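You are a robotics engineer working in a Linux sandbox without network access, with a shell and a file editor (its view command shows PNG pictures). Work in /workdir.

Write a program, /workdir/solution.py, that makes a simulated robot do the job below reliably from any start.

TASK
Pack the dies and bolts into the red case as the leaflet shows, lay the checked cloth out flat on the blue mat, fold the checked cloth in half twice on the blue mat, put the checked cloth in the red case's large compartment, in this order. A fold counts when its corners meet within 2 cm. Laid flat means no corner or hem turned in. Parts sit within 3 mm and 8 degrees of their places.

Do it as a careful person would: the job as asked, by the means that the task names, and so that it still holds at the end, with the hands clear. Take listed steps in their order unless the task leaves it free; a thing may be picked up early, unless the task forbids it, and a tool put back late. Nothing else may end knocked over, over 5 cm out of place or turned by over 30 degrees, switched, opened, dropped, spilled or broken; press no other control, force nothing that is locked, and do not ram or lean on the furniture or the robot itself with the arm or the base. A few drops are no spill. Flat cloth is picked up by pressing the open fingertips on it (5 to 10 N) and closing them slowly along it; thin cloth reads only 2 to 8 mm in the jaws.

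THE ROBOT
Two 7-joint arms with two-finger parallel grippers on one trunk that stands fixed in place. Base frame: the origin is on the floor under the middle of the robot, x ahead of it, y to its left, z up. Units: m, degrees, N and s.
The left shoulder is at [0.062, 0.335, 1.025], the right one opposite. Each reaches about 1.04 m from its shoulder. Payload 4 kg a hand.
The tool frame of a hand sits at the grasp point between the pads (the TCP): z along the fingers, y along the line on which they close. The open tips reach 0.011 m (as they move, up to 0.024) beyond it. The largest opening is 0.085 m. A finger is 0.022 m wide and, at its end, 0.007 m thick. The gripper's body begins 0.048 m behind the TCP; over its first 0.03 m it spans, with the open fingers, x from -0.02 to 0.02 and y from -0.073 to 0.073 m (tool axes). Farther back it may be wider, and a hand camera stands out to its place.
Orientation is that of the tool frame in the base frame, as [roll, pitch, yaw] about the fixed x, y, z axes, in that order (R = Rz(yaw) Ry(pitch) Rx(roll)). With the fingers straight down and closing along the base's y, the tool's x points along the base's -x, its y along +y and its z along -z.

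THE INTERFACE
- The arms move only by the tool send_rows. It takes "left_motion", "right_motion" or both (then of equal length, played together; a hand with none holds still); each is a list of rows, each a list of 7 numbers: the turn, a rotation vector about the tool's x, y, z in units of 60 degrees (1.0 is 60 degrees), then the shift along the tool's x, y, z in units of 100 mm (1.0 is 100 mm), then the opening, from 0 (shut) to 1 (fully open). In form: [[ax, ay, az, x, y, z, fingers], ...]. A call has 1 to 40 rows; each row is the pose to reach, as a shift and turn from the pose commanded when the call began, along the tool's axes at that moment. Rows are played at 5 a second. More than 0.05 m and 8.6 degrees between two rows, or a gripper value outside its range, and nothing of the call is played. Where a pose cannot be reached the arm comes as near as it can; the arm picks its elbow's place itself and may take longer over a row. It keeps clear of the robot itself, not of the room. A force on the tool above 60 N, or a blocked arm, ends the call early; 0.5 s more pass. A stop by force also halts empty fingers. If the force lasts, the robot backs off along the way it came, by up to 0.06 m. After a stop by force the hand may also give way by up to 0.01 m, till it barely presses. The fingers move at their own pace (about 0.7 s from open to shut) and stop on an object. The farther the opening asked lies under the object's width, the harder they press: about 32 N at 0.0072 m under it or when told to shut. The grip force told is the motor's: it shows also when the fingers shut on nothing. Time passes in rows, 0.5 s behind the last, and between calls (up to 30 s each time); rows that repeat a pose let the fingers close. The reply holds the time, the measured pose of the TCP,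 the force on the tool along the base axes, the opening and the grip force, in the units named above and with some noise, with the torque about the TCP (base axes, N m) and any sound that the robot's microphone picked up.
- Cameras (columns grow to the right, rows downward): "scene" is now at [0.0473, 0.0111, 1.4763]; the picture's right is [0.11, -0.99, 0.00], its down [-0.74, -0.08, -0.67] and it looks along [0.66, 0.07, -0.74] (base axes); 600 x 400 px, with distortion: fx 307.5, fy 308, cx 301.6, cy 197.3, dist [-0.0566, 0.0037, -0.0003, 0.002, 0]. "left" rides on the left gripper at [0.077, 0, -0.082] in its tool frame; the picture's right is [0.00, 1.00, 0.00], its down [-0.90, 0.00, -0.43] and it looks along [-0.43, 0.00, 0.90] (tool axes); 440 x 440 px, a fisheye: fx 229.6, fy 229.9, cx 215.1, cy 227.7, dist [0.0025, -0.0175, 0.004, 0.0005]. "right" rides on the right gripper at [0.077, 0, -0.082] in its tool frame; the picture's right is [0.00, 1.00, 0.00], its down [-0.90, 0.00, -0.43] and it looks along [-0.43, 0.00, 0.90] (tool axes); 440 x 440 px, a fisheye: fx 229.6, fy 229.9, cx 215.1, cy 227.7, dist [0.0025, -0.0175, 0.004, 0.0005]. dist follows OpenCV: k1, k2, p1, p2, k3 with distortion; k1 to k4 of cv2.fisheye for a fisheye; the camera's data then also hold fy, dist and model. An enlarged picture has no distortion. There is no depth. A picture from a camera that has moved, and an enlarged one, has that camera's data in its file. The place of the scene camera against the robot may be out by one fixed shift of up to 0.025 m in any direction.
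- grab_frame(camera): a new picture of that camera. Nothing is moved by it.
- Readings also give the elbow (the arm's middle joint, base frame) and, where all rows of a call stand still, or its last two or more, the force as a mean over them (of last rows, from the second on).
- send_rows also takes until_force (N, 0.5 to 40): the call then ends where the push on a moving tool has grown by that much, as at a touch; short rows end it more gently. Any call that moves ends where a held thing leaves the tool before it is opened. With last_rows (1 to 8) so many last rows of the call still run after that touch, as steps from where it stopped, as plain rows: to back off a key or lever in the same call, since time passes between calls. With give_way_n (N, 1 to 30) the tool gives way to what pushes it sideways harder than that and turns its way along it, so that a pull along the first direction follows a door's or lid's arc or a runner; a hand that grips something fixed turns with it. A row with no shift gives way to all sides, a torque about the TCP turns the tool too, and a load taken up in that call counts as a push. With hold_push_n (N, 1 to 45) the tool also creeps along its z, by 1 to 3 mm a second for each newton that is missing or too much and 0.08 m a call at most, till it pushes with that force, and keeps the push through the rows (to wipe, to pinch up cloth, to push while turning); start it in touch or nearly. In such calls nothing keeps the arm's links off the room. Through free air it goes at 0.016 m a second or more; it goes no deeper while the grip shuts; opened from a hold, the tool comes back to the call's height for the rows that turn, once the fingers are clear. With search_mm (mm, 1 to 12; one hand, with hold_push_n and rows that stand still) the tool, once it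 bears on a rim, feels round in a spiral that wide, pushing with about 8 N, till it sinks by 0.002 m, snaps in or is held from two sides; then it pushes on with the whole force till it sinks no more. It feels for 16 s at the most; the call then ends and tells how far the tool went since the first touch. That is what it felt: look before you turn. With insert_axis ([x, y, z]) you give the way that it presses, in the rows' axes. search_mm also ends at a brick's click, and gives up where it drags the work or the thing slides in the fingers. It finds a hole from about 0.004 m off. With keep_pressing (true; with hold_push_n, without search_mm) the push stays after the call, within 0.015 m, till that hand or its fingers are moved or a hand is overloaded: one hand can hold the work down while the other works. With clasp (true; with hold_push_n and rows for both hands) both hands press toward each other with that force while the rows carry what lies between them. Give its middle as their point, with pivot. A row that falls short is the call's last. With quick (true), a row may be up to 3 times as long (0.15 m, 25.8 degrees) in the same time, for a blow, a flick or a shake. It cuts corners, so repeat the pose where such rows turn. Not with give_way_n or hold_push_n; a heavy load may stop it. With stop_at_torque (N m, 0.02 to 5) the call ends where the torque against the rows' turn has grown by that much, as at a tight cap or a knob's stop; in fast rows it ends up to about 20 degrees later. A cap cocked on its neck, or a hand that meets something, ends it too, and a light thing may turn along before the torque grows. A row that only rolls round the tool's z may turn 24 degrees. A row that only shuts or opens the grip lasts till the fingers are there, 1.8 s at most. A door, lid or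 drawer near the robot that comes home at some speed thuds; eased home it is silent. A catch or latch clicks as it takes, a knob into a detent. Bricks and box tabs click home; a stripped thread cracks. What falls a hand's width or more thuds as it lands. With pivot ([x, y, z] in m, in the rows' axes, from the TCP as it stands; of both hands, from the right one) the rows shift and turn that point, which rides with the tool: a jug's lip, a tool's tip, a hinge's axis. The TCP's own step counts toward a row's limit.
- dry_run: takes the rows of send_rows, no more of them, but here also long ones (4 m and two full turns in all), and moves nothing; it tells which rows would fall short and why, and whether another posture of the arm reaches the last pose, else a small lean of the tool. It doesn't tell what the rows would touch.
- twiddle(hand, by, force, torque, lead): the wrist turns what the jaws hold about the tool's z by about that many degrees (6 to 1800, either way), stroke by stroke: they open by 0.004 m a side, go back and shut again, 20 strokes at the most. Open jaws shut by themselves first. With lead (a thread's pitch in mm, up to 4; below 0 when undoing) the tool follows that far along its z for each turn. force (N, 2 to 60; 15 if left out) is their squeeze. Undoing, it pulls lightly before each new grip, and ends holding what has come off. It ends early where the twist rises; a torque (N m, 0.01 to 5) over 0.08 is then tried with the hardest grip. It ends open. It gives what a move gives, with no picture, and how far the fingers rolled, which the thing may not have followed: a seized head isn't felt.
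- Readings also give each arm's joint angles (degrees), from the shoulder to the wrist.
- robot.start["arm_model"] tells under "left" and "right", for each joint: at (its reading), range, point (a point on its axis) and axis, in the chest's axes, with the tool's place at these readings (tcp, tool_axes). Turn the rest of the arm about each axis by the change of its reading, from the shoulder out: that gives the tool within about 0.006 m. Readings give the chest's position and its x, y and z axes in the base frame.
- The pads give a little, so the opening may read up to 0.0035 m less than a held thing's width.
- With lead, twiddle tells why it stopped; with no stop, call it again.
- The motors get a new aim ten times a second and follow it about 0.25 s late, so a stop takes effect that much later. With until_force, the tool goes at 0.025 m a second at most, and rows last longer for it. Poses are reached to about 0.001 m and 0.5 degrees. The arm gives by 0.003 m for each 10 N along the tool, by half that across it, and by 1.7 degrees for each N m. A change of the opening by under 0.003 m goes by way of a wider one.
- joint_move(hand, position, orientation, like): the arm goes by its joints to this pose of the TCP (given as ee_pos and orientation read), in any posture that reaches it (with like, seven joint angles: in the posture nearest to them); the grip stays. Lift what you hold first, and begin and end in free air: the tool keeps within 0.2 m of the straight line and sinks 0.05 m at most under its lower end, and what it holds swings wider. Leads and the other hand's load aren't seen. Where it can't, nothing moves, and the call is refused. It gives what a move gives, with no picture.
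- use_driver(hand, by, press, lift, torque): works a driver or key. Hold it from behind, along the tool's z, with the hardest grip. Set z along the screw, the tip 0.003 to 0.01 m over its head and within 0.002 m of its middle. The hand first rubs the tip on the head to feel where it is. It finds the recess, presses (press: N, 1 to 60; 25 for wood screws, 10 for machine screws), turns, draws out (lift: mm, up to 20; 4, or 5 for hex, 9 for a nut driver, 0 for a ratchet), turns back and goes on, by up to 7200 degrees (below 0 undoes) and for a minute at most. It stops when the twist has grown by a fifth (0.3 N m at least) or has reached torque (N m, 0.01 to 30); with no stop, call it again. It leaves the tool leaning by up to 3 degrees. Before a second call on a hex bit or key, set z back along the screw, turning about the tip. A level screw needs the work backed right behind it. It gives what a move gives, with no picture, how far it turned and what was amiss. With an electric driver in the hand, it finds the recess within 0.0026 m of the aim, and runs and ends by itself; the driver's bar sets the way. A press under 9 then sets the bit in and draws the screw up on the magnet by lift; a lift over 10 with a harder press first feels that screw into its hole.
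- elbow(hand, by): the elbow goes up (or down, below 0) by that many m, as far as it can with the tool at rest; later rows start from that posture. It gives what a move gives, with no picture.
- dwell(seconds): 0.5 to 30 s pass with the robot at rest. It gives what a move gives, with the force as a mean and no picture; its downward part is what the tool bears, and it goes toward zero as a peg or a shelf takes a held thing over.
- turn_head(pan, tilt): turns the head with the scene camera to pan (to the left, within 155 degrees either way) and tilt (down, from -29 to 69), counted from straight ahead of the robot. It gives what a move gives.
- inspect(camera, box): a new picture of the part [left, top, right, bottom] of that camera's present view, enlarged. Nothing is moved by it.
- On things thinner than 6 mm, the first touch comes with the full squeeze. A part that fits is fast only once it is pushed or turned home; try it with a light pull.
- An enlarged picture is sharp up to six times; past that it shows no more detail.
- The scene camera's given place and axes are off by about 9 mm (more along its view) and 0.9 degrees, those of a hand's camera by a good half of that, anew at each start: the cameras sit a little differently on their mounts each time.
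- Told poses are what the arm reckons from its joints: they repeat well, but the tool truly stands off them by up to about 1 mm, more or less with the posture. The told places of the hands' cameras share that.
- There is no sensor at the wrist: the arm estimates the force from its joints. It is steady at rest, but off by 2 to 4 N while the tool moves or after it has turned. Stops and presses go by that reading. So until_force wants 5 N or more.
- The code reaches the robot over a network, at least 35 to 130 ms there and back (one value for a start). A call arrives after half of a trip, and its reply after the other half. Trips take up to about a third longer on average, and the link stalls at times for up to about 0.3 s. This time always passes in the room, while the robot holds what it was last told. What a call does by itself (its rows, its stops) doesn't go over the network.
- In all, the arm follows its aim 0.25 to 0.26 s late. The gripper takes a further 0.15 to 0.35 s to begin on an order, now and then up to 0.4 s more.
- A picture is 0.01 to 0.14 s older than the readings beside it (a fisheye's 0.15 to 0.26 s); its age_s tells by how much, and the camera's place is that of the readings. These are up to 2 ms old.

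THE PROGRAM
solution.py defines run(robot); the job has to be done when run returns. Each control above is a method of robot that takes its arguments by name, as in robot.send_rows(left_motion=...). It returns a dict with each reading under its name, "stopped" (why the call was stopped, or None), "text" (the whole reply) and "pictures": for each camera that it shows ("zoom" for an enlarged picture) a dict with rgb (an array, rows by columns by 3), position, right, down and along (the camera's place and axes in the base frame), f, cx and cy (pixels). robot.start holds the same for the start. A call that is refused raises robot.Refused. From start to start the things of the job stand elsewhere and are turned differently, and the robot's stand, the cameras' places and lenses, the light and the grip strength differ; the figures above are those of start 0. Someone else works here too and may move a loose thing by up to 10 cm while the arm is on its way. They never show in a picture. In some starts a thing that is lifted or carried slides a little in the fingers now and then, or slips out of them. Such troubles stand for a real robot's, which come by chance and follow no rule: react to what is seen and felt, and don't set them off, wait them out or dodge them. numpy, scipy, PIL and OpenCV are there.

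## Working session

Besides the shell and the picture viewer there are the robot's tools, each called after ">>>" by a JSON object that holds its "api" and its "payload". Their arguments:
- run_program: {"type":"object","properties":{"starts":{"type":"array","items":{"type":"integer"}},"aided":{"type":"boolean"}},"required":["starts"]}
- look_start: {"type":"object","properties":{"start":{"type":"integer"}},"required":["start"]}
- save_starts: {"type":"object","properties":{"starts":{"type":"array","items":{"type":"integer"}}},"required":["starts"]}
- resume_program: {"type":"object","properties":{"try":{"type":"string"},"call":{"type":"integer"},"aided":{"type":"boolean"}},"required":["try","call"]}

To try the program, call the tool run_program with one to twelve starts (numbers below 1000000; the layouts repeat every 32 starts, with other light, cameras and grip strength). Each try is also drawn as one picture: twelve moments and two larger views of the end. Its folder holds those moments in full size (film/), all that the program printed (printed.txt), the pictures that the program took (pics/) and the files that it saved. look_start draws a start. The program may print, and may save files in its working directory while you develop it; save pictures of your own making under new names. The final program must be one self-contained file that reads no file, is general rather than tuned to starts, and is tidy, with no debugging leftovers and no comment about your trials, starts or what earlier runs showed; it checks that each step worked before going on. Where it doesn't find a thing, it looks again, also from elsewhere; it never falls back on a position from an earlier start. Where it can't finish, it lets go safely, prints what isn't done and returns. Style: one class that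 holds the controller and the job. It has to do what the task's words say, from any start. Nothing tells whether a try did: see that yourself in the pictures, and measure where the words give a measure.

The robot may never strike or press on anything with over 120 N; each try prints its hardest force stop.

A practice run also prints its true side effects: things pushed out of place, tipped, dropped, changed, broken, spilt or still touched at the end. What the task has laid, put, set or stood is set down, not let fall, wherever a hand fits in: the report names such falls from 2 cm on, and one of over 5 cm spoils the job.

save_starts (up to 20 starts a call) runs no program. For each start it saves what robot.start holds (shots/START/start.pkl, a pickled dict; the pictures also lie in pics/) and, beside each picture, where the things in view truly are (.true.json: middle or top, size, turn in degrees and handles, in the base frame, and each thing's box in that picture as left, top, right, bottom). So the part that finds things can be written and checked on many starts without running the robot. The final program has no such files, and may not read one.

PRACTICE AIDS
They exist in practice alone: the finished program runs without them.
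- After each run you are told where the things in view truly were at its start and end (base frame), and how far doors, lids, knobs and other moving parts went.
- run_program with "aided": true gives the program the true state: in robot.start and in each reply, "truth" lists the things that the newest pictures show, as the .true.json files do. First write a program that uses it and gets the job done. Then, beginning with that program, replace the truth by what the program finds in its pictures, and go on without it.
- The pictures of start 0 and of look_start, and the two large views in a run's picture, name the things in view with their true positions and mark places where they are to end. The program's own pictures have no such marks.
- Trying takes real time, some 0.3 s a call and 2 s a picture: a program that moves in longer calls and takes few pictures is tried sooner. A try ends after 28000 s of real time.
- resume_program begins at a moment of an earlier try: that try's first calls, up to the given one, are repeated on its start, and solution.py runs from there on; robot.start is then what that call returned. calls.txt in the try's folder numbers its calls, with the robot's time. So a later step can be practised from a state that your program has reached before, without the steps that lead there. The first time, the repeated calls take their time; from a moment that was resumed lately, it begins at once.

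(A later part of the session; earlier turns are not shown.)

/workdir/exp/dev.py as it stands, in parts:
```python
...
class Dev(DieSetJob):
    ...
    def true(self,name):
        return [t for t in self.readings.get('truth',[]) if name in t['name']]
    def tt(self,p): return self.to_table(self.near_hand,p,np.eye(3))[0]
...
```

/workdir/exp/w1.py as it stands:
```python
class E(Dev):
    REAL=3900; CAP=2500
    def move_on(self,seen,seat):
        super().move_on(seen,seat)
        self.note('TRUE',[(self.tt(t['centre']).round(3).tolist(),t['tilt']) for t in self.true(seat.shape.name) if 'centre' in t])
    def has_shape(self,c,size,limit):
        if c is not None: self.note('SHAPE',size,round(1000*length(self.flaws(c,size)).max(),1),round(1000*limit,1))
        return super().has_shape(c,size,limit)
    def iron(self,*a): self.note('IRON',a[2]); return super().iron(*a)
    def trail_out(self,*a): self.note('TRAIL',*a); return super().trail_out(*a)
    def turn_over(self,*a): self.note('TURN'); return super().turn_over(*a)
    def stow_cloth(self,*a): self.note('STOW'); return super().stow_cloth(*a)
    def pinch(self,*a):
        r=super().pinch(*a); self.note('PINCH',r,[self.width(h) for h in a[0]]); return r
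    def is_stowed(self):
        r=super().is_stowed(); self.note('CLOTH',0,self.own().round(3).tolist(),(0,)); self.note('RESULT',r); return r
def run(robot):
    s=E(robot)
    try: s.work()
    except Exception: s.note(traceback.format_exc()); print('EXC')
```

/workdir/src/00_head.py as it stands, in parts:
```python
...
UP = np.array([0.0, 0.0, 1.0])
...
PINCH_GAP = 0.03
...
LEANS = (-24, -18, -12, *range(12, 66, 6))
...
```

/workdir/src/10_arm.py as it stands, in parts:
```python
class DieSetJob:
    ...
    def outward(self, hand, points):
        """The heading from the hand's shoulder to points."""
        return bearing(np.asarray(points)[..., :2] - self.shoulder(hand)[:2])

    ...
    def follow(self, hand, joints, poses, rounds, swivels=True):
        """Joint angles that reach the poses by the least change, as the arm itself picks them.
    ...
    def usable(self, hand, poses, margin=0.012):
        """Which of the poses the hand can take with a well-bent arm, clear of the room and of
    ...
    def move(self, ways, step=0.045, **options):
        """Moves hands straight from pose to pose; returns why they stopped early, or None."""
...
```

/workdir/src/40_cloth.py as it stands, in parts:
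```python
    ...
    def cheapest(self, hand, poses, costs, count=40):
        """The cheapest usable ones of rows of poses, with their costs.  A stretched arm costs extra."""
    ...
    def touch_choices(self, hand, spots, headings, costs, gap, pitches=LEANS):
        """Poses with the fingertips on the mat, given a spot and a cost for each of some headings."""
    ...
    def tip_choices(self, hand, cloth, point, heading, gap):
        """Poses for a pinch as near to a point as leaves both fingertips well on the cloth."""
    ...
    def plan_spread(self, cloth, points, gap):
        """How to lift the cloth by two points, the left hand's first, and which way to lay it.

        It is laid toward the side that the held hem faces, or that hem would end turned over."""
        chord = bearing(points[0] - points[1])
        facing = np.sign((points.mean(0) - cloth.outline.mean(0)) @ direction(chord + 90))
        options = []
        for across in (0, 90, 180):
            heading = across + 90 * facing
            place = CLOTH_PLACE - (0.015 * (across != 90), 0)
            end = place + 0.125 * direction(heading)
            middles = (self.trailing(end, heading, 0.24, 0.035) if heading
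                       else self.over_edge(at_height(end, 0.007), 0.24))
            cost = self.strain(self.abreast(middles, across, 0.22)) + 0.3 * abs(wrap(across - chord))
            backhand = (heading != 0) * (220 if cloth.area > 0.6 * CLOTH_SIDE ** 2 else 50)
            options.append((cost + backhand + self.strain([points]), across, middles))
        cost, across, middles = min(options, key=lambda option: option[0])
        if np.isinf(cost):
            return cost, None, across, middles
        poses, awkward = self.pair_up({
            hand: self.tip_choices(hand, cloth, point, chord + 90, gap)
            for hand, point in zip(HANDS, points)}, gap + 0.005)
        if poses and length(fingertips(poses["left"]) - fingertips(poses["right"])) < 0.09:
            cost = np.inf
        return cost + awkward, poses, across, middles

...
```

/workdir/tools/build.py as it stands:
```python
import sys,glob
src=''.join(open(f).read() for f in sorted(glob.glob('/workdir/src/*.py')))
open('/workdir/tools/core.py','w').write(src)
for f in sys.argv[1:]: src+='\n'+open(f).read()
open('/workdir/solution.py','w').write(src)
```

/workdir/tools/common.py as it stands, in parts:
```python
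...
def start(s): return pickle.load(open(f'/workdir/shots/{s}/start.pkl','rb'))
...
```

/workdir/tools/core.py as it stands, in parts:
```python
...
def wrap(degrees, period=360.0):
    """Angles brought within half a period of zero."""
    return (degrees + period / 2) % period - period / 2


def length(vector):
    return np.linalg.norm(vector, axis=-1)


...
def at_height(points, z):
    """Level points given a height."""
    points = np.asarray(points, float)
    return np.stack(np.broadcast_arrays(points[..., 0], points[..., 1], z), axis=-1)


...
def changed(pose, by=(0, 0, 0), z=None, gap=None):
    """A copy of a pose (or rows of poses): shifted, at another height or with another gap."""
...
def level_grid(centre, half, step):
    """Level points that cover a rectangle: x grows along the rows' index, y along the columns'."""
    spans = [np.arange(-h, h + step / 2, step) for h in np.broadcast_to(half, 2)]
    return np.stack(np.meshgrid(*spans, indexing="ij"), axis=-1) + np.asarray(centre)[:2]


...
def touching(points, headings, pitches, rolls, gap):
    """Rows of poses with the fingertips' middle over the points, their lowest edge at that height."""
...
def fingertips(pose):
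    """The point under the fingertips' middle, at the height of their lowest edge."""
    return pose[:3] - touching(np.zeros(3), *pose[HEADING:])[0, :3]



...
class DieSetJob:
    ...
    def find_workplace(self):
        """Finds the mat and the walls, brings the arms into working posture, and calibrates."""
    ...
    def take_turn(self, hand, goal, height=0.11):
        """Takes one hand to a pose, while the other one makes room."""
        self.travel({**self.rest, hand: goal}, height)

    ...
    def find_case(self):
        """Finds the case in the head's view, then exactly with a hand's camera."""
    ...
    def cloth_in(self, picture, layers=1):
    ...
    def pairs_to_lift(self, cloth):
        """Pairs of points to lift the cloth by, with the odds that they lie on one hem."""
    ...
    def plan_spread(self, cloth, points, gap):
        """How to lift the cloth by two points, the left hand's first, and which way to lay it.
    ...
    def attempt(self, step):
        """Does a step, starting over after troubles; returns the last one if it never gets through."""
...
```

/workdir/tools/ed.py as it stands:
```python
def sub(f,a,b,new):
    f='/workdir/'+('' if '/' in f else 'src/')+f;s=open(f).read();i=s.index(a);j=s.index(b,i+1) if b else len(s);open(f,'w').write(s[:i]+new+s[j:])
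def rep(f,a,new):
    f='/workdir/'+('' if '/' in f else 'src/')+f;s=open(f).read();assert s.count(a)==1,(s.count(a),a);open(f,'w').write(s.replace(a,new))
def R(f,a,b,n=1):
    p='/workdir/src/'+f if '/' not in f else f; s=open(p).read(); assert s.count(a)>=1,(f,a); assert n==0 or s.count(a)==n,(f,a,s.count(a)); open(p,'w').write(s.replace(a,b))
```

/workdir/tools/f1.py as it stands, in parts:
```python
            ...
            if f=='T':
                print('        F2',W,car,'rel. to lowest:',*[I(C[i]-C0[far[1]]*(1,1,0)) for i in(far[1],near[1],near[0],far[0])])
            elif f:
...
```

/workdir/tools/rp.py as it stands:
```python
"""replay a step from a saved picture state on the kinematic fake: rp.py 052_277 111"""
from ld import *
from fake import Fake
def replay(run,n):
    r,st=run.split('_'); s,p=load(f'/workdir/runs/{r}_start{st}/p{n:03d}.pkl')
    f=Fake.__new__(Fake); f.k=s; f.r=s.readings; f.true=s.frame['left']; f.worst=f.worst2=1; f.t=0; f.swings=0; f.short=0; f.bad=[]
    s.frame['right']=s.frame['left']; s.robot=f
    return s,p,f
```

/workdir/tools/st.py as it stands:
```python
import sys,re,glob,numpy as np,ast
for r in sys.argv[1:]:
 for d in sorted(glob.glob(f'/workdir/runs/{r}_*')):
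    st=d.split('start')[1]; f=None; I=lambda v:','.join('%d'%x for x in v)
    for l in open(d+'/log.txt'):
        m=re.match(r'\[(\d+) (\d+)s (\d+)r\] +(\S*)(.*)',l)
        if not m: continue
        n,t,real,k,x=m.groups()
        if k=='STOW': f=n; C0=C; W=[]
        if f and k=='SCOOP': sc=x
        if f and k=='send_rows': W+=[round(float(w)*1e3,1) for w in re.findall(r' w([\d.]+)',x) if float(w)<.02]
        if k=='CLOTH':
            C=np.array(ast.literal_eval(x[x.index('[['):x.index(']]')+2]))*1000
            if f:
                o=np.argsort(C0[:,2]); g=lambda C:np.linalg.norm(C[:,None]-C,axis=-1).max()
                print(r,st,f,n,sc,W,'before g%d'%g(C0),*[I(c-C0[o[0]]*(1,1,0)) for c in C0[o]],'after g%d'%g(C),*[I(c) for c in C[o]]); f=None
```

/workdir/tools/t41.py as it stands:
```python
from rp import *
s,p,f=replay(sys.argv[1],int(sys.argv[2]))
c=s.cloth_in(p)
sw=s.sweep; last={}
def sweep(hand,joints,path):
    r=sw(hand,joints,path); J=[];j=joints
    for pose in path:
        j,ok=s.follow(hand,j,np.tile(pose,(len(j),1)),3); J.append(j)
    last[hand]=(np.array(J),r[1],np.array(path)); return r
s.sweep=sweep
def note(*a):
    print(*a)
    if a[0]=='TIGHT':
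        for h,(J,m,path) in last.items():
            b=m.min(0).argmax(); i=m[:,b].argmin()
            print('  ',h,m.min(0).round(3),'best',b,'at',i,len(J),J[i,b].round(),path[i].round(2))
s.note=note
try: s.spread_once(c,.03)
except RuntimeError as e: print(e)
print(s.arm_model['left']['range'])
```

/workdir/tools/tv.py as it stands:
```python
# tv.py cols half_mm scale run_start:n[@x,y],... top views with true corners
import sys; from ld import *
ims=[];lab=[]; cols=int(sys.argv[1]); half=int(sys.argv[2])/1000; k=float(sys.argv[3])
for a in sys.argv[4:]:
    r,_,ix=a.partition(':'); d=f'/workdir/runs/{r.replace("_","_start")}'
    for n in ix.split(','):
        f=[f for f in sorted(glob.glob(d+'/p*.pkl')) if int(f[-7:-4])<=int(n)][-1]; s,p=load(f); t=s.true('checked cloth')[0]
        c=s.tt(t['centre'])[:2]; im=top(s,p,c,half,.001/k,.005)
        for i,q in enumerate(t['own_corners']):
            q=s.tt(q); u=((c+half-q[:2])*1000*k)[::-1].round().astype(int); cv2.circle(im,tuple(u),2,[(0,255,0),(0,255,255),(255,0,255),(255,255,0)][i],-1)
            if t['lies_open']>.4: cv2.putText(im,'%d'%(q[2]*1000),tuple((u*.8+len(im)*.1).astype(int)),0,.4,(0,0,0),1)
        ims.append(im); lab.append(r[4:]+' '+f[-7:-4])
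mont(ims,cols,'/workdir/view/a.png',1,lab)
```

```bash
cd /workdir; cat > exp/g3.py <<'E'
class C(E):
    """cloth-only practice: the mat is cleared by the truth"""
    REAL=2300
    def clear_mat(self,T):
        P=[self.tt(t['centre']) for t in T if ('die' in t['name'] or 'bolt' in t['name']) and 'case' not in t['name'] and 'centre' in t]
        for i,c in enumerate(P):
            if c[1]<.205:
                h='left'; G=level_grid((-.09,.30),(.06,.045),.01).reshape(-1,2); G=G[self.usable(h,touching(at_height(G,0),0,0,0,.06))] if self.near_hand=='left' else G
                d=G[np.argmax(length(G[:,None]-np.array(P)[:,:2]).min(1))]; P[i]=np.array([*d,c[2]])
                for pt in range(0,70,5):
                    g=np.array([*c+UP*.015,0,pt,0,.06]); g[0]-=.012*np.sin(np.radians(pt)); g[2]-=.012*(1-np.cos(np.radians(pt))); e=changed(g,P[i]-c)
                    if self.usable(h,np.array([g,e])).all(): break
                else: continue
                self.take_turn(h,g); self.move({h:[changed(g,gap=0)]*2+[changed(g,UP*.06,gap=0),changed(e,UP*.06,gap=0),changed(e,gap=0),changed(e,gap=0),e,e]})
    def check_case(self): pass
    def begin(self):
        T=self.robot.start['truth']; self.find_workplace(); self.clear_mat(T)
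        self.find_case(); self.case[Z]=0; self.readings['truth']=T
        self.trail_out(self.tt(self.true('checked cloth')[0]['centre'])[:2])
    def vary(self,k): self.k=k
    def plan_scoop(self,edge,inward,tilt,points,leans): return super().plan_scoop(edge,inward,tilt,points,leans*(.4,.9)[self.k%2])
    def look_at_cloth(self,*a):
        c=super().look_at_cloth(*a); LAST[:]=[c]; return c
    def square_up(self,c,corner):
        r=super().square_up(c,corner)
        if r is None and self.has_shape(LAST[0],(.5,.5),.025): self.note('TROUBLE','forced'); return LAST[0]
        return r
LAST=[]
def run(robot):
    s=C(robot); st=int(re.search(r'start(\d+)',os.getcwd())[1]); s.vary(st//32)
    try:
        s.begin()
        while 1: s.attempt(s.put_cloth_away)
    except TimeoutError: pass
    except Exception: s.note(traceback.format_exc()); print('EXC')
E
python3 tools/build.py exp/dev.py exp/w1.py exp/g3.py; python3 -c "import solution"; cd tools; python3 t41.py 052_277 111 | cut -c1-150 | head -5; python3 t41.py 052_290 55 | cut -c1-200
```

```text
PAIR 0.8258490497076968 216.87400360189025 90 [array([-0.112 ,  0.0489]), array([-0.153, -0.032])] [array([-24.2319, -18.    ]), array([-9.2319, 42.  
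CARRY [[-24, 24, 0], [-7, 24, -12], [26, 12, -36]] [[-24, -12, 36], [-7, 12, 36], [26, 36, 0]]
TIGHT -0.033 1
   left [ 0.004 -0.004  0.004  0.004  0.004  0.004  0.004  0.004] best 0 at 0 25 [23. 66. -4. 47.  3. 86. -2.] [ -0.11   0.03   0.04 -24.23 -18.     0
   right [0.004 0.004 0.004 0.004 0.004 0.004 0.004 0.004] best 0 at 0 25 [  58.   52.    2.   99.   77.   38. -133.] [-0.17 -0.02  0.04 -9.23 42.    
PAIR 0.2690453398116789 265.49279158566816 90 [array([-0.0476,  0.007 ]), array([ 0.0736, -0.011 ])] [array([262.2938,  12.    ]), array([82.2938, 48.    ])]
CARRY [[-98, 0, 12], [-117, -12, 12], [-137, -12, 12], [-157, -12, 12], [-161, -12, 12]] [[82, 36, 0], [63, 36, 12], [43, 36, 12], [23, 36, 12], [4, 36, 12]]
SPAN 0.26492254330078063 [0.0028, 0.0028]
CARRY [[-161, -24, -12], [-161, -24, 0], [-161, -24, 0], [-146, -24, 0], [-161, -24, 0]] [[4, 24, 0], [4, 24, 0], [4, 24, 0], [4, 24, 0], [4, 24, 0]]
UNDO
[[-175.0, 175.0], [-126.0, 126.0], [-175.0, 175.0], [2.0, 145.0], [-175.0, 175.0], [-117.0, 117.0], [-175.0, 175.0]]
```

```bash
cd /workdir/tools; cat > /tmp/e.py <<'E'
from ed import *
C='40_cloth.py'
R(C,'''    def touch_choices(self, hand, spots, headings, costs, gap, pitches=LEANS):
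        """Poses with the fingertips on the mat, given a spot and a cost for each of some headings."""''','''    def touch_choices(self, hand, spots, headings, costs, gap, pitches=LEANS, turn=0.0):
        """Poses with the fingertips on the mat, given a spot and a cost for each of some headings.

        Those are dear in which the wrist could not make a turn that is to follow."""''')
R(C,'''        wound = np.abs(wrap(headings - self.outward(hand, spots)))
        return self.cheapest(hand, poses, costs + 0.8 * np.abs(pitches) + 0.1 * wound)''','''        wound = wrap(headings - self.outward(hand, spots))
        costs = costs + 0.1 * np.abs(wound) + 2 * np.maximum(np.abs(wound + turn) - 135, 0)
        return self.cheapest(hand, poses, costs + 0.8 * np.abs(pitches))''')
R(C,"def tip_choices(self, hand, cloth, point, heading, gap):","def tip_choices(self, hand, cloth, point, heading, gap, turn):")
R(C,"near[off.argmin(1)], headings, costs, gap)","near[off.argmin(1)], headings, costs, gap, turn=turn)")
R(C,"point, chord + 90, gap)","point, chord + 90, gap, wrap(across - chord))")
R(C,"(0, 10), PINCH_GAP)","(0, 10), PINCH_GAP, turn=turn)")
E
PYTHONPATH=. python3 /tmp/e.py; cd ..; python3 tools/build.py exp/dev.py exp/w1.py exp/g3.py; cd tools;  python3 t41.py 052_290 55 | cut -c1-200; python3 t41.py 052_281 75 | cut -c1-200;  python3 t41.py 052_237 118 | cut -c1-200; python3 t2.py 12 3
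```

```text
PAIR 0.2690453398116789 268.6885799554083 90 [array([-0.0476,  0.007 ]), array([ 0.0736, -0.011 ])] [array([ 82.2938, -12.    ]), array([82.2938, 48.    ])]
CARRY [[82, 0, -12], [63, 12, -12], [43, 12, -12], [23, 12, -12], [4, 12, -12]] [[82, 36, 0], [63, 36, 12], [43, 36, 12], [23, 36, 12], [4, 36, 12]]
SPAN 0.26492254330078074 [0.0028, 0.0028]
CARRY [[4, 12, 12], [4, 24, 0], [4, 24, 12], [4, 24, 0], [4, 24, 0]] [[4, 24, 0], [4, 24, 0], [4, 24, 0], [4, 24, 0], [4, 24, 0]]
UNDO
[[-175.0, 175.0], [-126.0, 126.0], [-175.0, 175.0], [2.0, 145.0], [-175.0, 175.0], [-117.0, 117.0], [-175.0, 175.0]]
PAIR 0.9985240941097004 347.01024692793385 90 [array([-0.0876,  0.0949]), array([-0.0797, -0.1079])] [array([  1.8189, -12.    ]), array([ 1.8189, 12.    ])]
CARRY [[2, 12, -12], [0, 24, -12]] [[-13, 12, 24], [-15, 24, 24]]
SPAN 0.2649942739443607 [0.0028, 0.0028]
CARRY [[0, 36, -12], [0, 36, 0], [0, 24, 0], [0, -12, 0], [0, -12, 0]] [[-15, 36, 24], [0, 36, 12], [0, 24, 12], [0, -12, 0], [0, -12, 0]]
UNDO
[[-175.0, 175.0], [-126.0, 126.0], [-175.0, 175.0], [2.0, 145.0], [-175.0, 175.0], [-117.0, 117.0], [-175.0, 175.0]]
PAIR 0.9721451663724688 340.06086134942973 90 [array([-0.086 ,  0.0805]), array([0.0965, 0.0939])] [array([ 89.8393, -12.    ]), array([419.8393,  48.    ])]
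CARRY [[90, -12, -12], [66, 12, -12], [42, 24, -12], [18, 24, -12], [-6, 24, 0]] [[60, 24, -12], [36, 24, 0], [12, 24, 0], [-12, 24, 0], [-36, 12, 0]]
SPAN 0.26497284237929103 [0.0028, 0.0028]
CARRY [[-6, 12, 12], [-6, 36, 12], [-6, 12, 0], [-6, 12, 0], [-6, 12, 0]] [[-36, 12, 0], [-36, 24, 0], [-36, 24, 0], [-36, 24, 12], [-21, 36, 0]]
TIGHT -0.038 1
   left [0.004 0.004 0.004 0.004 0.004 0.004 0.004 0.004] best 0 at 0 22 [ 25.  10.   6. 100.   6.  46. -16.] [-0.16  0.13  0.31 -6.   24.    0.    0.  ]
   right [0.004 0.004 0.004 0.004 0.004 0.004 0.004 0.004] best 0 at 0 22 [ 50.  30.  27.  70.  -3.  77. -62.] [ -0.16  -0.13   0.31 -36.    12.    -0.     0.  ]
UNDO
[[-175.0, 175.0], [-126.0, 126.0], [-175.0, 175.0], [2.0, 145.0], [-175.0, 175.0], [-117.0, 117.0], [-175.0, 175.0]]

 12: aside 18s; trail 17s; spread 26s; sm[ -1. -28.] 15s; sm[-15.  -4.] 12s; sm[15. -1.] 11s; sm[-3. 15.] 12s; fold1 26s sw1; fold2 25s sw2 ('left', 0, 0, 1, 1); stow 17s ('right', 0, 0, 1, 1); out 19s; end 9s; 
 3: aside 20s; trail 20s; spread 30s; sm[ -1. -28.] 14s; sm[-15.  -4.] 12s; sm[15. -1.] 3s False; sm[-3. 15.] 9s; fold1 25s sw1; fold2 24s ('right', 0, 0, 1, 1); stow 14s ('right', 0, 0, 1, 1); out 18s; end 8s; 
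```

```bash
cd /workdir; grep -E "PAIR|CARRY" runs/052_start281/log.txt | sed -n '7,9p;13,15p' | cut -c1-230; cat > /tmp/t.py <<'E'
from rp import *
s,p,f=replay('052_281',75); c=s.cloth_in(p)
for odds,pair in s.pairs_to_lift(c)[:5]:
    for pts in (pair,pair[::-1]):
        r=s.plan_spread(c,pts,.03)
        if r[1]: print(round(odds,2),pts.round(3).tolist(),round(r[0]),r[2],[(fingertips(q)[:2].round(3),q[3:5].round()) for q in r[1].values()])
E
cd tools; PYTHONPATH=. python3 /tmp/t.py
```

```text
[46 143s 373r] CARRY [[178, -12, 0], [178, -24, 0], [178, -12, 0], [193, -24, 0], [178, -24, 0]] [[328, 36, 0], [328, 24, 12], [328, 36, 0], [328, 24, 12], [343, 24, 0]]
[75 222s 573r] PAIR 1.0 344.5707633786433 90 [array([-0.0836,  0.0989]), array([0.1279, 0.1109])] [array([-87.7581,  12.    ]), array([47.2419, 48.    ])]
[78 233s 612r] CARRY [[-88, 12, 0], [-112, -12, 0], [-136, -24, 12], [-161, -24, 0], [-185, -24, 0]] [[47, 36, 0], [23, 24, 12], [-1, 24, 0], [-26, 24, 12], [-50, 12, 0]]
[114 350s 944r] CARRY [[-2, 12, 0], [-2, 24, 0], [-2, 12, 0], [-2, 24, 0], [-2, 24, 0]] [[-2, 24, 0], [-2, 24, 0], [-2, 24, 0], [-2, 24, 0], [-2, 24, 0]]
[131 395s 1076r] PAIR 1.0 313.850673376287 90 [array([-0.1449,  0.087 ]), array([0.0629, 0.1019])] [array([-86.6918,  12.    ]), array([63.3082, 42.    ])]
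[134 407s 1106r] CARRY [[-87, 0, 0], [-111, 0, 0], [-136, -12, 0], [-160, -24, 12], [-185, -24, 0]] [[63, 36, 0], [39, 24, 0], [14, 36, 0], [-10, 24, 0], [-35, 12, 0]]Traceback (most recent call last):
  File "/tmp/t.py", line 1, in <module>
    from rp import *
  File "/workdir/tools/rp.py", line 2, in <module>
    from ld import *
  File "/workdir/tools/ld.py", line 2, in <module>
    from core import *
  File "/workdir/tools/core.py", line 14, in <module>
    import cv2
ModuleNotFoundError: No module named 'cv2'
```

```bash
cd /workdir; sed -i 's/(220 if cloth.area/(250 if cloth.area/' src/40_cloth.py; python3 tools/build.py exp/dev.py exp/w1.py exp/g3.py
```

```text
(no output)
```

>>> {"api": "run_program", "payload": {"starts": [332,335,341,344,345,323,365,371,364,363,355,373], "aided": true}}

```text
start 332: the program ran to its end; ended at 42 s after 15 calls; force stops 0; side effects: none; picture: runs/053_start332/film.png
truly, at the start (base frame, m): small socket die middle [0.667, 0.452, 0.751], turned 177.0 degrees; small spigot die middle [0.665, 0.158, 0.753], turned 128.0 degrees; medium socket die middle [0.579, 0.097, 0.754], turned -178.0 degrees; medium spigot die middle [0.594, 0.413, 0.752], turned -5.0 degrees; large socket die middle [0.609, 0.309, 0.753], turned -93.0 degrees; large spigot die middle [0.535, 0.288, 0.753], turned 85.0 degrees; die bolt middle [0.546, 0.392, 0.761], turned 74.0 degrees; die bolt middle [0.537, 0.429, 0.761], turned 42.0 degrees; checked cloth middle [0.828, 0.332, 0.757], its own corners [[0.83, 0.417, 0.745], [0.884, 0.374, 0.749], [0.742, 0.257, 0.741], [0.769, 0.372, 0.741]], 25% lying open; blue mat top [0.697, 0.06, 0.742], turned -90.0 degrees; red case's large compartment top [0.629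, -0.245, 0.744], turned -90.0 degrees; red die case middle [0.692, -0.245, 0.752], turned -90.0 degrees
truly, at the end (base frame, m): small socket die middle [0.667, 0.452, 0.751], turned 177.0 degrees; small spigot die middle [0.665, 0.158, 0.753], turned 128.0 degrees; medium socket die middle [0.579, 0.097, 0.754], turned -178.0 degrees; medium spigot die middle [0.594, 0.413, 0.752], turned -5.0 degrees; large socket die middle [0.609, 0.309, 0.753], turned -93.0 degrees; large spigot die middle [0.535, 0.288, 0.753], turned 85.0 degrees; die bolt middle [0.546, 0.392, 0.761], turned 74.0 degrees; die bolt middle [0.537, 0.429, 0.761], turned 42.0 degrees; checked cloth middle [0.828, 0.332, 0.757], its own corners [[0.83, 0.417, 0.745], [0.884, 0.374, 0.749], [0.742, 0.257, 0.741], [0.769, 0.372, 0.741]], 25% lying open; blue mat top [0.697, 0.06, 0.742], turned -90.0 degrees; red case's large compartment top [0.629, -0.245, 0.744], turned -90.0 degrees; red die case middle [0.692, -0.245, 0.752], turned -90.0 degrees; leaflet middle [1.05, 0.092, 0.873], turned -104.0 degrees
EXC

start 335: the program ran to its end; ended at 42 s after 15 calls; force stops 0; side effects: none; picture: runs/053_start335/film.png
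truly, at the start (base frame, m): small socket die middle [0.695, 0.282, 0.751], turned 53.0 degrees; small spigot die middle [0.623, 0.409, 0.751], turned 45.0 degrees; medium socket die middle [0.623, 0.114, 0.754], turned -98.0 degrees; medium spigot die middle [0.63, 0.221, 0.754], turned -8.0 degrees; large socket die middle [0.521, 0.417, 0.753], turned -86.0 degrees; large spigot die middle [0.756, 0.428, 0.753], turned 34.0 degrees; die bolt middle [0.659, 0.454, 0.761], turned -129.0 degrees; die bolt middle [0.614, 0.357, 0.761], turned -71.0 degrees; checked cloth middle [0.842, 0.368, 0.756], its own corners [[0.801, 0.444, 0.743], [0.867, 0.427, 0.742], [0.807, 0.256, 0.741], [0.779, 0.409, 0.741]], 25% lying open; blue mat top [0.697, 0.06, 0.742], turned -90.0 degrees; red case's large compartment top [0.629, -0.245, 0.744], turned -90.0 degrees; red die case middle [0.692, -0.245, 0.752], turned -90.0 degrees
truly, at the end (base frame, m): small socket die middle [0.695, 0.282, 0.751], turned 53.0 degrees; small spigot die middle [0.623, 0.409, 0.751], turned 45.0 degrees; medium socket die middle [0.623, 0.114, 0.754], turned -98.0 degrees; medium spigot die middle [0.63, 0.221, 0.754], turned -8.0 degrees; large socket die middle [0.521, 0.417, 0.753], turned -86.0 degrees; die bolt middle [0.614, 0.357, 0.761], turned -71.0 degrees; checked cloth middle [0.842, 0.368, 0.756], its own corners [[0.801, 0.444, 0.743], [0.867, 0.427, 0.742], [0.807, 0.256, 0.741], [0.779, 0.409, 0.741]], 25% lying open; blue mat top [0.697, 0.06, 0.742], turned -90.0 degrees; red case's large compartment top [0.629, -0.245, 0.744], turned -90.0 degrees; red die case middle [0.692, -0.245, 0.752], turned -90.0 degrees; leaflet middle [1.004, -0.002, 0.873], turned -94.0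 degrees
EXC

start 341: the program ran to its end; ended at 41 s after 15 calls; force stops 0; side effects: none; picture: runs/053_start341/film.png
truly, at the start (base frame, m): small socket die middle [0.63, 0.111, 0.753], turned 96.0 degrees; small spigot die middle [0.511, 0.394, 0.751], turned 59.0 degrees; medium socket die middle [0.572, 0.431, 0.752], turned 113.0 degrees; medium spigot die middle [0.588, 0.328, 0.752], turned 51.0 degrees; large socket die middle [0.524, 0.322, 0.753], turned 66.0 degrees; large spigot die middle [0.665, 0.203, 0.755], turned 86.0 degrees; die bolt middle [0.579, 0.378, 0.761], turned 116.0 degrees; die bolt middle [0.639, 0.277, 0.761], turned 170.0 degrees; checked cloth middle [0.799, 0.32, 0.755], its own corners [[0.785, 0.407, 0.746], [0.848, 0.38, 0.741], [0.723, 0.222, 0.743], [0.742, 0.371, 0.741]], 27% lying open; blue mat top [0.697, 0.06, 0.742], turned -90.0 degrees; red case's large compartment top [0.629, -0.245, 0.744], turned -90.0 degrees; red die case middle [0.692, -0.245, 0.752], turned -90.0 degrees
truly, at the end (base frame, m): small socket die middle [0.63, 0.111, 0.753], turned 96.0 degrees; small spigot die middle [0.511, 0.394, 0.751], turned 59.0 degrees; medium socket die middle [0.572, 0.431, 0.752], turned 113.0 degrees; medium spigot die middle [0.588, 0.328, 0.752], turned 51.0 degrees; large socket die middle [0.524, 0.322, 0.753], turned 66.0 degrees; large spigot die middle [0.665, 0.203, 0.755], turned 86.0 degrees; die bolt middle [0.579, 0.378, 0.761], turned 116.0 degrees; die bolt middle [0.639, 0.277, 0.761], turned 170.0 degrees; checked cloth middle [0.799, 0.32, 0.755], its own corners [[0.785, 0.407, 0.746], [0.848, 0.38, 0.741], [0.723, 0.222, 0.743], [0.742, 0.371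, 0.741]], 27% lying open; blue mat top [0.697, 0.06, 0.742], turned -90.0 degrees; red case's large compartment top [0.629, -0.245, 0.744], turned -90.0 degrees; red die case middle [0.692, -0.245, 0.752], turned -90.0 degrees; leaflet middle [1.044, 0.134, 0.873], turned -91.0 degrees
EXC

start 344: the program ran to its end; ended at 50 s after 17 calls; force stops 0; side effects: none; picture: runs/053_start344/film.png
truly, at the start (base frame, m): small socket die middle [0.588, 0.481, 0.751], turned 87.0 degrees; small spigot die middle [0.729, 0.53, 0.751], turned 86.0 degrees; medium socket die middle [0.775, 0.285, 0.754], turned 89.0 degrees; medium spigot die middle [0.732, 0.398, 0.752], turned -48.0 degrees; large socket die middle [0.665, 0.207, 0.755], turned 115.0 degrees; large spigot die middle [0.599, 0.422, 0.753], turned 150.0 degrees; die bolt middle [0.647, 0.512, 0.761], turned -145.0 degrees; die bolt middle [0.558, 0.532, 0.761], turned -76.0 degrees; checked cloth middle [0.853, 0.429, 0.757], its own corners [[0.823, 0.515, 0.747], [0.883, 0.501, 0.745], [0.844, 0.3, 0.743], [0.748, 0.436, 0.745]], 31% lying open; blue mat top [0.697, 0.16, 0.742], turned -90.0 degrees; red case's large compartment top [0.629, -0.145, 0.744], turned -90.0 degrees
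truly, at the end (base frame, m): small socket die middle [0.588, 0.481, 0.751], turned 87.0 degrees; small spigot die middle [0.729, 0.53, 0.751], turned 86.0 degrees; medium socket die middle [0.775, 0.285, 0.754], turned 89.0 degrees; medium spigot die middle [0.732, 0.398, 0.752], turned -48.0 degrees; large socket die middle [0.665, 0.207, 0.755], turned 115.0 degrees; large spigot die middle [0.599, 0.422, 0.753], turned 150.0 degrees; die bolt middle [0.647, 0.512, 0.761], turned -145.0 degrees; die bolt middle [0.558, 0.532, 0.761], turned -76.0 degrees; checked cloth middle [0.853, 0.429, 0.757], its own corners [[0.823, 0.515, 0.747], [0.883, 0.501, 0.745], [0.844, 0.3, 0.743], [0.748, 0.436, 0.745]], 31% lying open; blue mat top [0.697, 0.16, 0.742], turned -90.0 degrees; red case's large compartment top [0.629, -0.145, 0.744], turned -90.0 degrees; red die case middle [0.692, -0.145, 0.752], turned -90.0 degrees; leaflet middle [1.048, 0.065, 0.873], turned -88.0 degrees
EXC

start 345: the program ran to its end; ended at 41 s after 14 calls; force stops 0; side effects: none; picture: runs/053_start345/film.png
truly, at the start (base frame, m): small socket die middle [0.573, 0.142, 0.753], turned -41.0 degrees; small spigot die middle [0.766, 0.41, 0.751], turned 102.0 degrees; medium socket die middle [0.683, 0.265, 0.752], turned -108.0 degrees; medium spigot die middle [0.622, 0.287, 0.752], turned -94.0 degrees; large socket die middle [0.551, 0.441, 0.753], turned -5.0 degrees; large spigot die middle [0.613, 0.348, 0.753], turned -13.0 degrees; die bolt middle [0.648, 0.455, 0.761], turned 150.0 degrees; die bolt middle [0.546, 0.315, 0.761], turned 42.0 degrees; checked cloth middle [0.836, 0.289, 0.757], its own corners [[0.802, 0.376, 0.746],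 [0.871, 0.354, 0.742], [0.783, 0.185, 0.743], [0.767, 0.284, 0.741]], 22% lying open; blue mat top [0.697, 0.06, 0.742], turned -90.0 degrees; red case's large compartment top [0.629, -0.245, 0.744], turned -90.0 degrees
truly, at the end (base frame, m): small socket die middle [0.573, 0.142, 0.753], turned -41.0 degrees; medium socket die middle [0.683, 0.265, 0.752], turned -108.0 degrees; medium spigot die middle [0.622, 0.287, 0.752], turned -94.0 degrees; large socket die middle [0.551, 0.441, 0.753], turned -5.0 degrees; large spigot die middle [0.613, 0.348, 0.753], turned -13.0 degrees; die bolt middle [0.648, 0.455, 0.761], turned 150.0 degrees; die bolt middle [0.546, 0.315, 0.761], turned 42.0 degrees; checked cloth middle [0.836, 0.289, 0.757], its own corners [[0.802, 0.376, 0.746], [0.871, 0.354, 0.742], [0.783, 0.185, 0.743], [0.767, 0.284, 0.741]], 22% lying open; blue mat top [0.697, 0.06, 0.742], turned -90.0 degrees; red case's large compartment top [0.629, -0.245, 0.744], turned -90.0 degrees; red die case middle [0.692, -0.245, 0.752], turned -90.0 degrees; leaflet middle [1.059, 0.038, 0.873], turned -74.0 degrees
EXC

start 323: the program ran to its end; ended at 769 s after 250 calls; force stops 0; side effects: dc cloth is still touched; picture: runs/053_start323/film.png
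truly, at the start (base frame, m): small socket die middle [0.595, -0.172, 0.751], turned 19.0 degrees; small spigot die middle [0.677, -0.402, 0.753], turned -65.0 degrees; medium socket die middle [0.712, -0.081, 0.752], turned -159.0 degrees; medium spigot die middle [0.572, -0.36, 0.754], turned 55.0 degrees; large socket die middle [0.49, -0.336, 0.755], turned -139.0 degrees; large spigot die middle [0.645, -0.203, 0.753], turned -49.0 degrees; die bolt middle [0.696, -0.169, 0.761], turned 50.0 degrees; die bolt middle [0.654, -0.267, 0.761], turned 162.0 degrees; checked cloth middle [0.81, -0.406, 0.758], its own corners [[0.845, -0.317, 0.749], [0.862, -0.386, 0.743], [0.704, -0.448, 0.743], [0.797, -0.326, 0.741]], 30% lying open; blue mat top [0.535, -0.45, 0.742], turned -135.0 degrees; red case's large compartment top [0.272, -0.618, 0.744], turned -135.0 degrees; red die case middle [0.316, -0.663, 0.752], turned -135.0 degrees; leaflet middle [0.753, -0.76, 0.873], turned -125.0 degrees
truly, at the end (base frame, m): small socket die middle [0.595, -0.172, 0.751], turned 19.0 degrees; small spigot die middle [0.697, -0.392, 0.753], turned -37.0 degrees; medium socket die middle [0.712, -0.081, 0.752], turned -159.0 degrees; medium spigot die middle [0.632, -0.321, 0.754], turned 75.0 degrees; large socket die middle [0.697, -0.234, 0.763], turned -149.0 degrees; large spigot die middle [0.645, -0.203, 0.753], turned -49.0 degrees; die bolt middle [0.696, -0.169, 0.761], turned 50.0 degrees; die bolt middle [0.636, -0.282, 0.746], turned 139.0 degrees; checked cloth middle [0.268, -0.623, 0.752], its own corners [[0.259, -0.547, 0.753], [0.269, -0.541, 0.745], [0.264, -0.537, 0.745], [0.279, -0.548, 0.749]], 19% lying open; blue mat top [0.535, -0.45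, 0.742], turned -135.0 degrees; red case's large compartment top [0.272, -0.618, 0.744], turned -135.0 degrees; red die case middle [0.316, -0.663, 0.752], turned -135.0 degrees

start 365: the program ran to its end; ended at 40 s after 15 calls; force stops 0; side effects: none; picture: runs/053_start365/film.png
truly, at the start (base frame, m): small socket die middle [0.718, 0.28, 0.751], turned -117.0 degrees; small spigot die middle [0.524, 0.177, 0.753], turned 163.0 degrees; medium socket die middle [0.7, 0.427, 0.752], turned 37.0 degrees; medium spigot die middle [0.627, 0.376, 0.752], turned 6.0 degrees; large socket die middle [0.549, 0.444, 0.753], turned -61.0 degrees; large spigot die middle [0.598, 0.316, 0.753], turned -105.0 degrees; die bolt middle [0.543, 0.299, 0.761], turned -114.0 degrees; die bolt middle [0.563, 0.262, 0.761], turned -148.0 degrees; checked cloth middle [0.851, 0.309, 0.756], its own corners [[0.821, 0.393, 0.746], [0.887, 0.373, 0.745], [0.813, 0.199, 0.743], [0.759, 0.308, 0.741]], 26% lying open; blue mat top [0.697, 0.06, 0.742], turned -90.0 degrees; red case's large compartment top [0.629, -0.245, 0.744], turned -90.0 degrees; red die case middle [0.692, -0.245, 0.752], turned -90.0 degrees
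truly, at the end (base frame, m): small socket die middle [0.718, 0.28, 0.751], turned -117.0 degrees; small spigot die middle [0.524, 0.177, 0.753], turned 163.0 degrees; medium socket die middle [0.7, 0.427, 0.752], turned 37.0 degrees; medium spigot die middle [0.627, 0.376, 0.752], turned 6.0 degrees; large socket die middle [0.549, 0.444, 0.753], turned -61.0 degrees; large spigot die middle [0.598, 0.316, 0.753], turned -105.0 degrees; die bolt middle [0.543, 0.299, 0.761], turned -114.0 degrees; die bolt middle [0.563, 0.262, 0.761], turned -148.0 degrees; checked cloth middle [0.851, 0.309, 0.756], its own corners [[0.821, 0.393, 0.746], [0.887, 0.373, 0.745], [0.813, 0.199, 0.743], [0.759, 0.308, 0.741]], 26% lying open; blue mat top [0.697, 0.06, 0.742], turned -90.0 degrees; red case's large compartment top [0.629, -0.245, 0.744], turned -90.0 degrees; red die case middle [0.692, -0.245, 0.752], turned -90.0 degrees; leaflet middle [1.036, -0.044, 0.873], turned -105.0 degrees
EXC

start 371: the program ran to its end; ended at 41 s after 15 calls; force stops 0; side effects: none; picture: runs/053_start371/film.png
truly, at the start (base frame, m): small socket die middle [0.553, 0.272, 0.751], turned -146.0 degrees; small spigot die middle [0.67, 0.214, 0.753], turned -39.0 degrees; medium socket die middle [0.661, 0.447, 0.752], turned -75.0 degrees; medium spigot die middle [0.739, 0.26, 0.752], turned -175.0 degrees; large socket die middle [0.555, 0.43, 0.753], turned 38.0 degrees; large spigot die middle [0.589, 0.361, 0.753], turned -172.0 degrees; die bolt middle [0.54, 0.339, 0.761], turned -66.0 degrees; die bolt middle [0.74, 0.351, 0.761], turned 126.0 degrees; checked cloth middle [0.824, 0.358, 0.757], its own corners [[0.784, 0.428, 0.742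], [0.849, 0.425, 0.744], [0.789, 0.257, 0.741], [0.74, 0.379, 0.741]], 26% lying open; blue mat top [0.697, 0.06, 0.742], turned -90.0 degrees; red case's large compartment top [0.629, -0.245, 0.744], turned -90.0 degrees
truly, at the end (base frame, m): small socket die middle [0.553, 0.272, 0.751], turned -146.0 degrees; small spigot die middle [0.67, 0.214, 0.753], turned -39.0 degrees; medium socket die middle [0.661, 0.447, 0.752], turned -75.0 degrees; medium spigot die middle [0.739, 0.26, 0.752], turned -175.0 degrees; large socket die middle [0.555, 0.43, 0.753], turned 38.0 degrees; large spigot die middle [0.589, 0.361, 0.753], turned -172.0 degrees; die bolt middle [0.54, 0.339, 0.761], turned -66.0 degrees; die bolt middle [0.74, 0.351, 0.761], turned 126.0 degrees; checked cloth middle [0.824, 0.358, 0.757], its own corners [[0.784, 0.428, 0.742], [0.849, 0.425, 0.744], [0.789, 0.257, 0.741], [0.74, 0.379, 0.741]], 26% lying open; blue mat top [0.697, 0.06, 0.742], turned -90.0 degrees; red case's large compartment top [0.629, -0.245, 0.744], turned -90.0 degrees; red die case middle [0.692, -0.245, 0.752], turned -90.0 degrees; leaflet middle [1.029, -0.057, 0.873], turned -84.0 degrees
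EXC

start 364: the program ran to its end; ended at 40 s after 14 calls; force stops 0; side effects: none; picture: runs/053_start364/film.png
truly, at the start (base frame, m): small socket die middle [0.667, 0.452, 0.751], turned 177.0 degrees; small spigot die middle [0.665, 0.158, 0.753], turned 128.0 degrees; medium socket die middle [0.579, 0.097, 0.754], turned -177.0 degrees; medium spigot die middle [0.594, 0.413, 0.752], turned -5.0 degrees; large socket die middle [0.609, 0.31, 0.753], turned -93.0 degrees; large spigot die middle [0.535, 0.289, 0.753], turned 85.0 degrees; die bolt middle [0.546, 0.393, 0.761], turned 74.0 degrees; die bolt middle [0.537, 0.429, 0.761], turned 42.0 degrees; checked cloth middle [0.828, 0.333, 0.757], its own corners [[0.83, 0.417, 0.745], [0.884, 0.375, 0.749], [0.742, 0.257, 0.741], [0.769, 0.372, 0.741]], 25% lying open; blue mat top [0.697, 0.06, 0.742], turned -90.0 degrees; red case's large compartment top [0.629, -0.245, 0.744], turned -90.0 degrees; red die case middle [0.692, -0.245, 0.752], turned -90.0 degrees
truly, at the end (base frame, m): small socket die middle [0.667, 0.452, 0.751], turned 177.0 degrees; small spigot die middle [0.665, 0.158, 0.753], turned 128.0 degrees; medium socket die middle [0.579, 0.097, 0.754], turned -177.0 degrees; medium spigot die middle [0.594, 0.413, 0.752], turned -5.0 degrees; large socket die middle [0.609, 0.31, 0.753], turned -93.0 degrees; large spigot die middle [0.535, 0.289, 0.753], turned 85.0 degrees; die bolt middle [0.546, 0.393, 0.761], turned 74.0 degrees; die bolt middle [0.537, 0.429, 0.761], turned 42.0 degrees; checked cloth middle [0.828, 0.333, 0.757], its own corners [[0.83, 0.417, 0.745], [0.884, 0.375, 0.749], [0.742, 0.257, 0.741], [0.769, 0.372, 0.741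]], 25% lying open; blue mat top [0.697, 0.06, 0.742], turned -90.0 degrees; red case's large compartment top [0.629, -0.245, 0.744], turned -90.0 degrees; red die case middle [0.692, -0.245, 0.752], turned -90.0 degrees; leaflet middle [1.05, 0.093, 0.873], turned -104.0 degrees
EXC

start 363: the program ran to its end; ended at 43 s after 15 calls; force stops 0; side effects: none; picture: runs/053_start363/film.png
truly, at the start (base frame, m): small socket die middle [0.76, 0.431, 0.751], turned 167.0 degrees; small spigot die middle [0.715, 0.318, 0.751], turned -101.0 degrees; medium socket die middle [0.543, 0.463, 0.752], turned 179.0 degrees; medium spigot die middle [0.541, 0.343, 0.752], turned -79.0 degrees; large socket die middle [0.539, 0.271, 0.753], turned -141.0 degrees; large spigot die middle [0.64, 0.284, 0.753], turned 165.0 degrees; die bolt middle [0.626, 0.083, 0.763], turned -18.0 degrees; die bolt middle [0.594, 0.374, 0.761], turned 136.0 degrees; checked cloth middle [0.849, 0.332, 0.757], its own corners [[0.819, 0.418, 0.747], [0.884, 0.385, 0.744], [0.815, 0.214, 0.743], [0.767, 0.356, 0.741]], 25% lying open; blue mat top [0.697, 0.06, 0.742], turned -90.0 degrees; red case's large compartment top [0.629, -0.245, 0.744], turned -90.0 degrees; red die case middle [0.692, -0.245, 0.752], turned -90.0 degrees
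truly, at the end (base frame, m): small spigot die middle [0.715, 0.318, 0.751], turned -101.0 degrees; medium socket die middle [0.543, 0.463, 0.752], turned 179.0 degrees; medium spigot die middle [0.541, 0.343, 0.752], turned -79.0 degrees; large socket die middle [0.539, 0.271, 0.753], turned -141.0 degrees; large spigot die middle [0.64, 0.284, 0.753], turned 165.0 degrees; die bolt middle [0.626, 0.083, 0.763], turned -18.0 degrees; die bolt middle [0.594, 0.374, 0.761], turned 136.0 degrees; checked cloth middle [0.849, 0.332, 0.757], its own corners [[0.819, 0.418, 0.747], [0.884, 0.385, 0.744], [0.815, 0.214, 0.743], [0.767, 0.356, 0.741]], 25% lying open; blue mat top [0.697, 0.06, 0.742], turned -90.0 degrees; red case's large compartment top [0.629, -0.245, 0.744], turned -90.0 degrees; red die case middle [0.692, -0.245, 0.752], turned -90.0 degrees; leaflet middle [1.071, 0.043, 0.873], turned -101.0 degrees
EXC

start 355: the program ran to its end; ended at 821 s after 275 calls; force stops 0; side effects: dc cloth is still touched; picture: runs/053_start355/film.png
truly, at the start (base frame, m): small socket die middle [0.595, -0.172, 0.751], turned 19.0 degrees; small spigot die middle [0.677, -0.402, 0.753], turned -65.0 degrees; medium socket die middle [0.712, -0.081, 0.752], turned -159.0 degrees; medium spigot die middle [0.572, -0.36, 0.754], turned 55.0 degrees; large socket die middle [0.49, -0.336, 0.755], turned -139.0 degrees; large spigot die middle [0.645, -0.203, 0.753], turned -49.0 degrees; die bolt middle [0.696, -0.169, 0.761], turned 50.0 degrees; die bolt middle [0.654, -0.267, 0.761], turned 162.0 degrees; checked cloth middle [0.81, -0.406, 0.758], its own corners [[0.845, -0.317, 0.749], [0.862, -0.386, 0.743], [0.704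, -0.448, 0.743], [0.797, -0.326, 0.741]], 30% lying open; blue mat top [0.535, -0.45, 0.742], turned -135.0 degrees; red case's large compartment top [0.272, -0.618, 0.744], turned -135.0 degrees; red die case middle [0.316, -0.663, 0.752], turned -135.0 degrees; leaflet middle [0.753, -0.76, 0.873], turned -125.0 degrees
truly, at the end (base frame, m): small socket die middle [0.595, -0.172, 0.751], turned 19.0 degrees; small spigot die middle [0.708, -0.387, 0.753], turned -38.0 degrees; medium socket die middle [0.712, -0.081, 0.752], turned -159.0 degrees; medium spigot die middle [0.645, -0.347, 0.754], turned 70.0 degrees; large socket die middle [0.514, -0.435, 0.755], turned -137.0 degrees; large spigot die middle [0.645, -0.203, 0.753], turned -49.0 degrees; die bolt middle [0.696, -0.169, 0.761], turned 50.0 degrees; die bolt middle [0.642, -0.287, 0.746], turned 150.0 degrees; checked cloth middle [0.5, -0.452, 0.748], its own corners [[0.316, -0.449, 0.745], [0.497, -0.288, 0.748], [0.678, -0.45, 0.744], [0.496, -0.635, 0.744]], 92% lying open; blue mat top [0.535, -0.45, 0.742], turned -135.0 degrees; red case's large compartment top [0.272, -0.618, 0.744], turned -135.0 degrees; red die case middle [0.316, -0.663, 0.752], turned -135.0 degrees; leaflet middle [0.753, -0.76, 0.873], turned -125.0 degrees

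start 373: the program ran to its end; ended at 40 s after 15 calls; force stops 0; side effects: none; picture: runs/053_start373/film.png
truly, at the start (base frame, m): small socket die middle [0.63, 0.111, 0.753], turned 96.0 degrees; small spigot die middle [0.51, 0.394, 0.751], turned 59.0 degrees; medium socket die middle [0.571, 0.432, 0.752], turned 113.0 degrees; medium spigot die middle [0.588, 0.328, 0.752], turned 51.0 degrees; large socket die middle [0.524, 0.322, 0.753], turned 66.0 degrees; large spigot die middle [0.665, 0.203, 0.755], turned 86.0 degrees; die bolt middle [0.579, 0.379, 0.761], turned 116.0 degrees; die bolt middle [0.639, 0.277, 0.761], turned 170.0 degrees; checked cloth middle [0.798, 0.32, 0.755], its own corners [[0.785, 0.407, 0.746], [0.848, 0.381, 0.741], [0.723, 0.222, 0.743], [0.742, 0.371, 0.741]], 27% lying open; blue mat top [0.697, 0.06, 0.742], turned -90.0 degrees; red case's large compartment top [0.629, -0.245, 0.744], turned -90.0 degrees
truly, at the end (base frame, m): small socket die middle [0.63, 0.111, 0.753], turned 96.0 degrees; small spigot die middle [0.51, 0.394, 0.751], turned 59.0 degrees; medium socket die middle [0.571, 0.432, 0.752], turned 113.0 degrees; medium spigot die middle [0.588, 0.328, 0.752], turned 51.0 degrees; large socket die middle [0.524, 0.322, 0.753], turned 66.0 degrees; large spigot die middle [0.665, 0.203, 0.755], turned 86.0 degrees; die bolt middle [0.579, 0.379, 0.761], turned 116.0 degrees; die bolt middle [0.639, 0.277, 0.761], turned 170.0 degrees; checked cloth middle [0.798, 0.32, 0.755], its own corners [[0.785, 0.407, 0.746], [0.848, 0.381, 0.741], [0.723, 0.222, 0.743], [0.742, 0.371, 0.741]], 27% lying open; blue mat top [0.697, 0.06, 0.742], turned -90.0 degrees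; red case's large compartment top [0.629, -0.245, 0.744], turned -90.0 degrees; red die case middle [0.692, -0.245, 0.752], turned -90.0 degrees; leaflet middle [1.044, 0.135, 0.873], turned -91.0 degrees
EXC
```

```bash
cd /workdir; tail -14 runs/053_start332/log.txt | cut -c1-200; for d in runs/053_*; do tail -2 $d/log.txt | head -1 | cut -c1-100; done | sort | uniq -c; cd tools; sed -i 's/for i in(far\[1\],near\[1\],near\[0\],far\[0\])/for i in(far[0],near[0],near[1],far[1])/; s/C\[i\]-C0\[far\[1\]\]/C[i]-C0[far[0]]/' f1.py; python3 ws.py 053 323 355 | cut -c1-250; python3 st.py 053
```

```text
  File "solution.py", line 2189, in run
    s.begin()
    ~~~~~~~^^
  File "solution.py", line 2174, in begin
    T=self.robot.start['truth']; self.find_workplace(); self.clear_mat(T)
                                                        ~~~~~~~~~~~~~~^^^
  File "solution.py", line 2165, in clear_mat
    h='left'; G=level_grid((-.09,.30),(.06,.045),.01).reshape(-1,2); G=G[self.usable(h,touching(at_height(G,0),0,0,0,.06))] if self.near_hand=='left' else G
                                                                                       ~~~~~~~~^^^^^^^^^^^^^^^^^^^^^^^^^^
  File "solution.py", line 236, in touching
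    poses[:, :3] = points - axes[:, :, 2] * tip_reach(gap)
    ~~~~~^^^^^^^
ValueError: could not broadcast input array from shape (130,3) into shape (1,3)

     10 ValueError: could not broadcast input array from shape (130,3) into shape (1,3)
      1 [249 764s 2292r] PINCH True [0.0038]
      1 [274 819s 2296r]   send_rows {'left_motion': 19, 'right_motion': 19} l[ -0.1355  -0.1069   0.0329 -2
323: [86s 186r] 37 Lx38 Lx95(14) sy95(13) sy98(7) 
   F1#63 g14(26) g14 Lx47 Lx50 Lx62 Lx slip 40 Lx37 Lx35 Lx <<an arm is held up(the arm kee>> 42 Lx miss 39 Lx39 Lx63 Lx81 sy94(26) sy94(24) Lx95(15) sy98(14) sy100(7) 
   F1#226 g19(4) F2#235 g26(9) top2,-4(9) STOW#246 [769s 2323r]
355: [86s 187r] 40 Lx40 Lx69 Lx68 Lx65 Lx86 sy93 sx94(20) sx? sy89(24) Lx90 sy87 sy94(11) 
   F1#117 g12(30) g12 Lx45 Lx slip 51 Lx88 sy87(26) sy93(20) sx? sy93 sy88(25) Lx93(24) sx? sy93(22) sx? sy93(22) Lx91 sy90(27) sy93(23) sx? sy93(23) Lx92 sy90(24) sy93(22) sx? sy93(22) Lx91(29) sx? sy [821s 2300r]
```

```bash
cd /workdir/tools; python3 tv.py 4 165 0.9 053_323:63,73,226,235,246 053_355:117,127,260; python3 f1.py 053 | cut -c1-200
```

```text
323 71 turn-89 p 24.0 12.0 [1.6, 1.6] [[24, 36], [12, 0]] side 249,263 off 148,-148 top-bot L 16,265,0 R -2,264,11 botx -123,-114
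323 235 turn-91 p 24.0 12.0 [1.6, 1.6] [[24, 36], [12, 0]] side 260,255 off 150,-164 top-bot L 4,262,-7 R -10,253,-17 botx -130,-119
        F2 [2.6]  right 0 0 1 1 rel. to lowest: 6,260,9 4,258,3 -1,258,3 23,270,3
355 126 turn-93 p 24.0 12.0 [1.5, 2.0] [[24, 36], [12, 0]] side 247,262 off 144,-149 top-bot L 15,262,-1 R 8,263,-3 botx -121,-123
```

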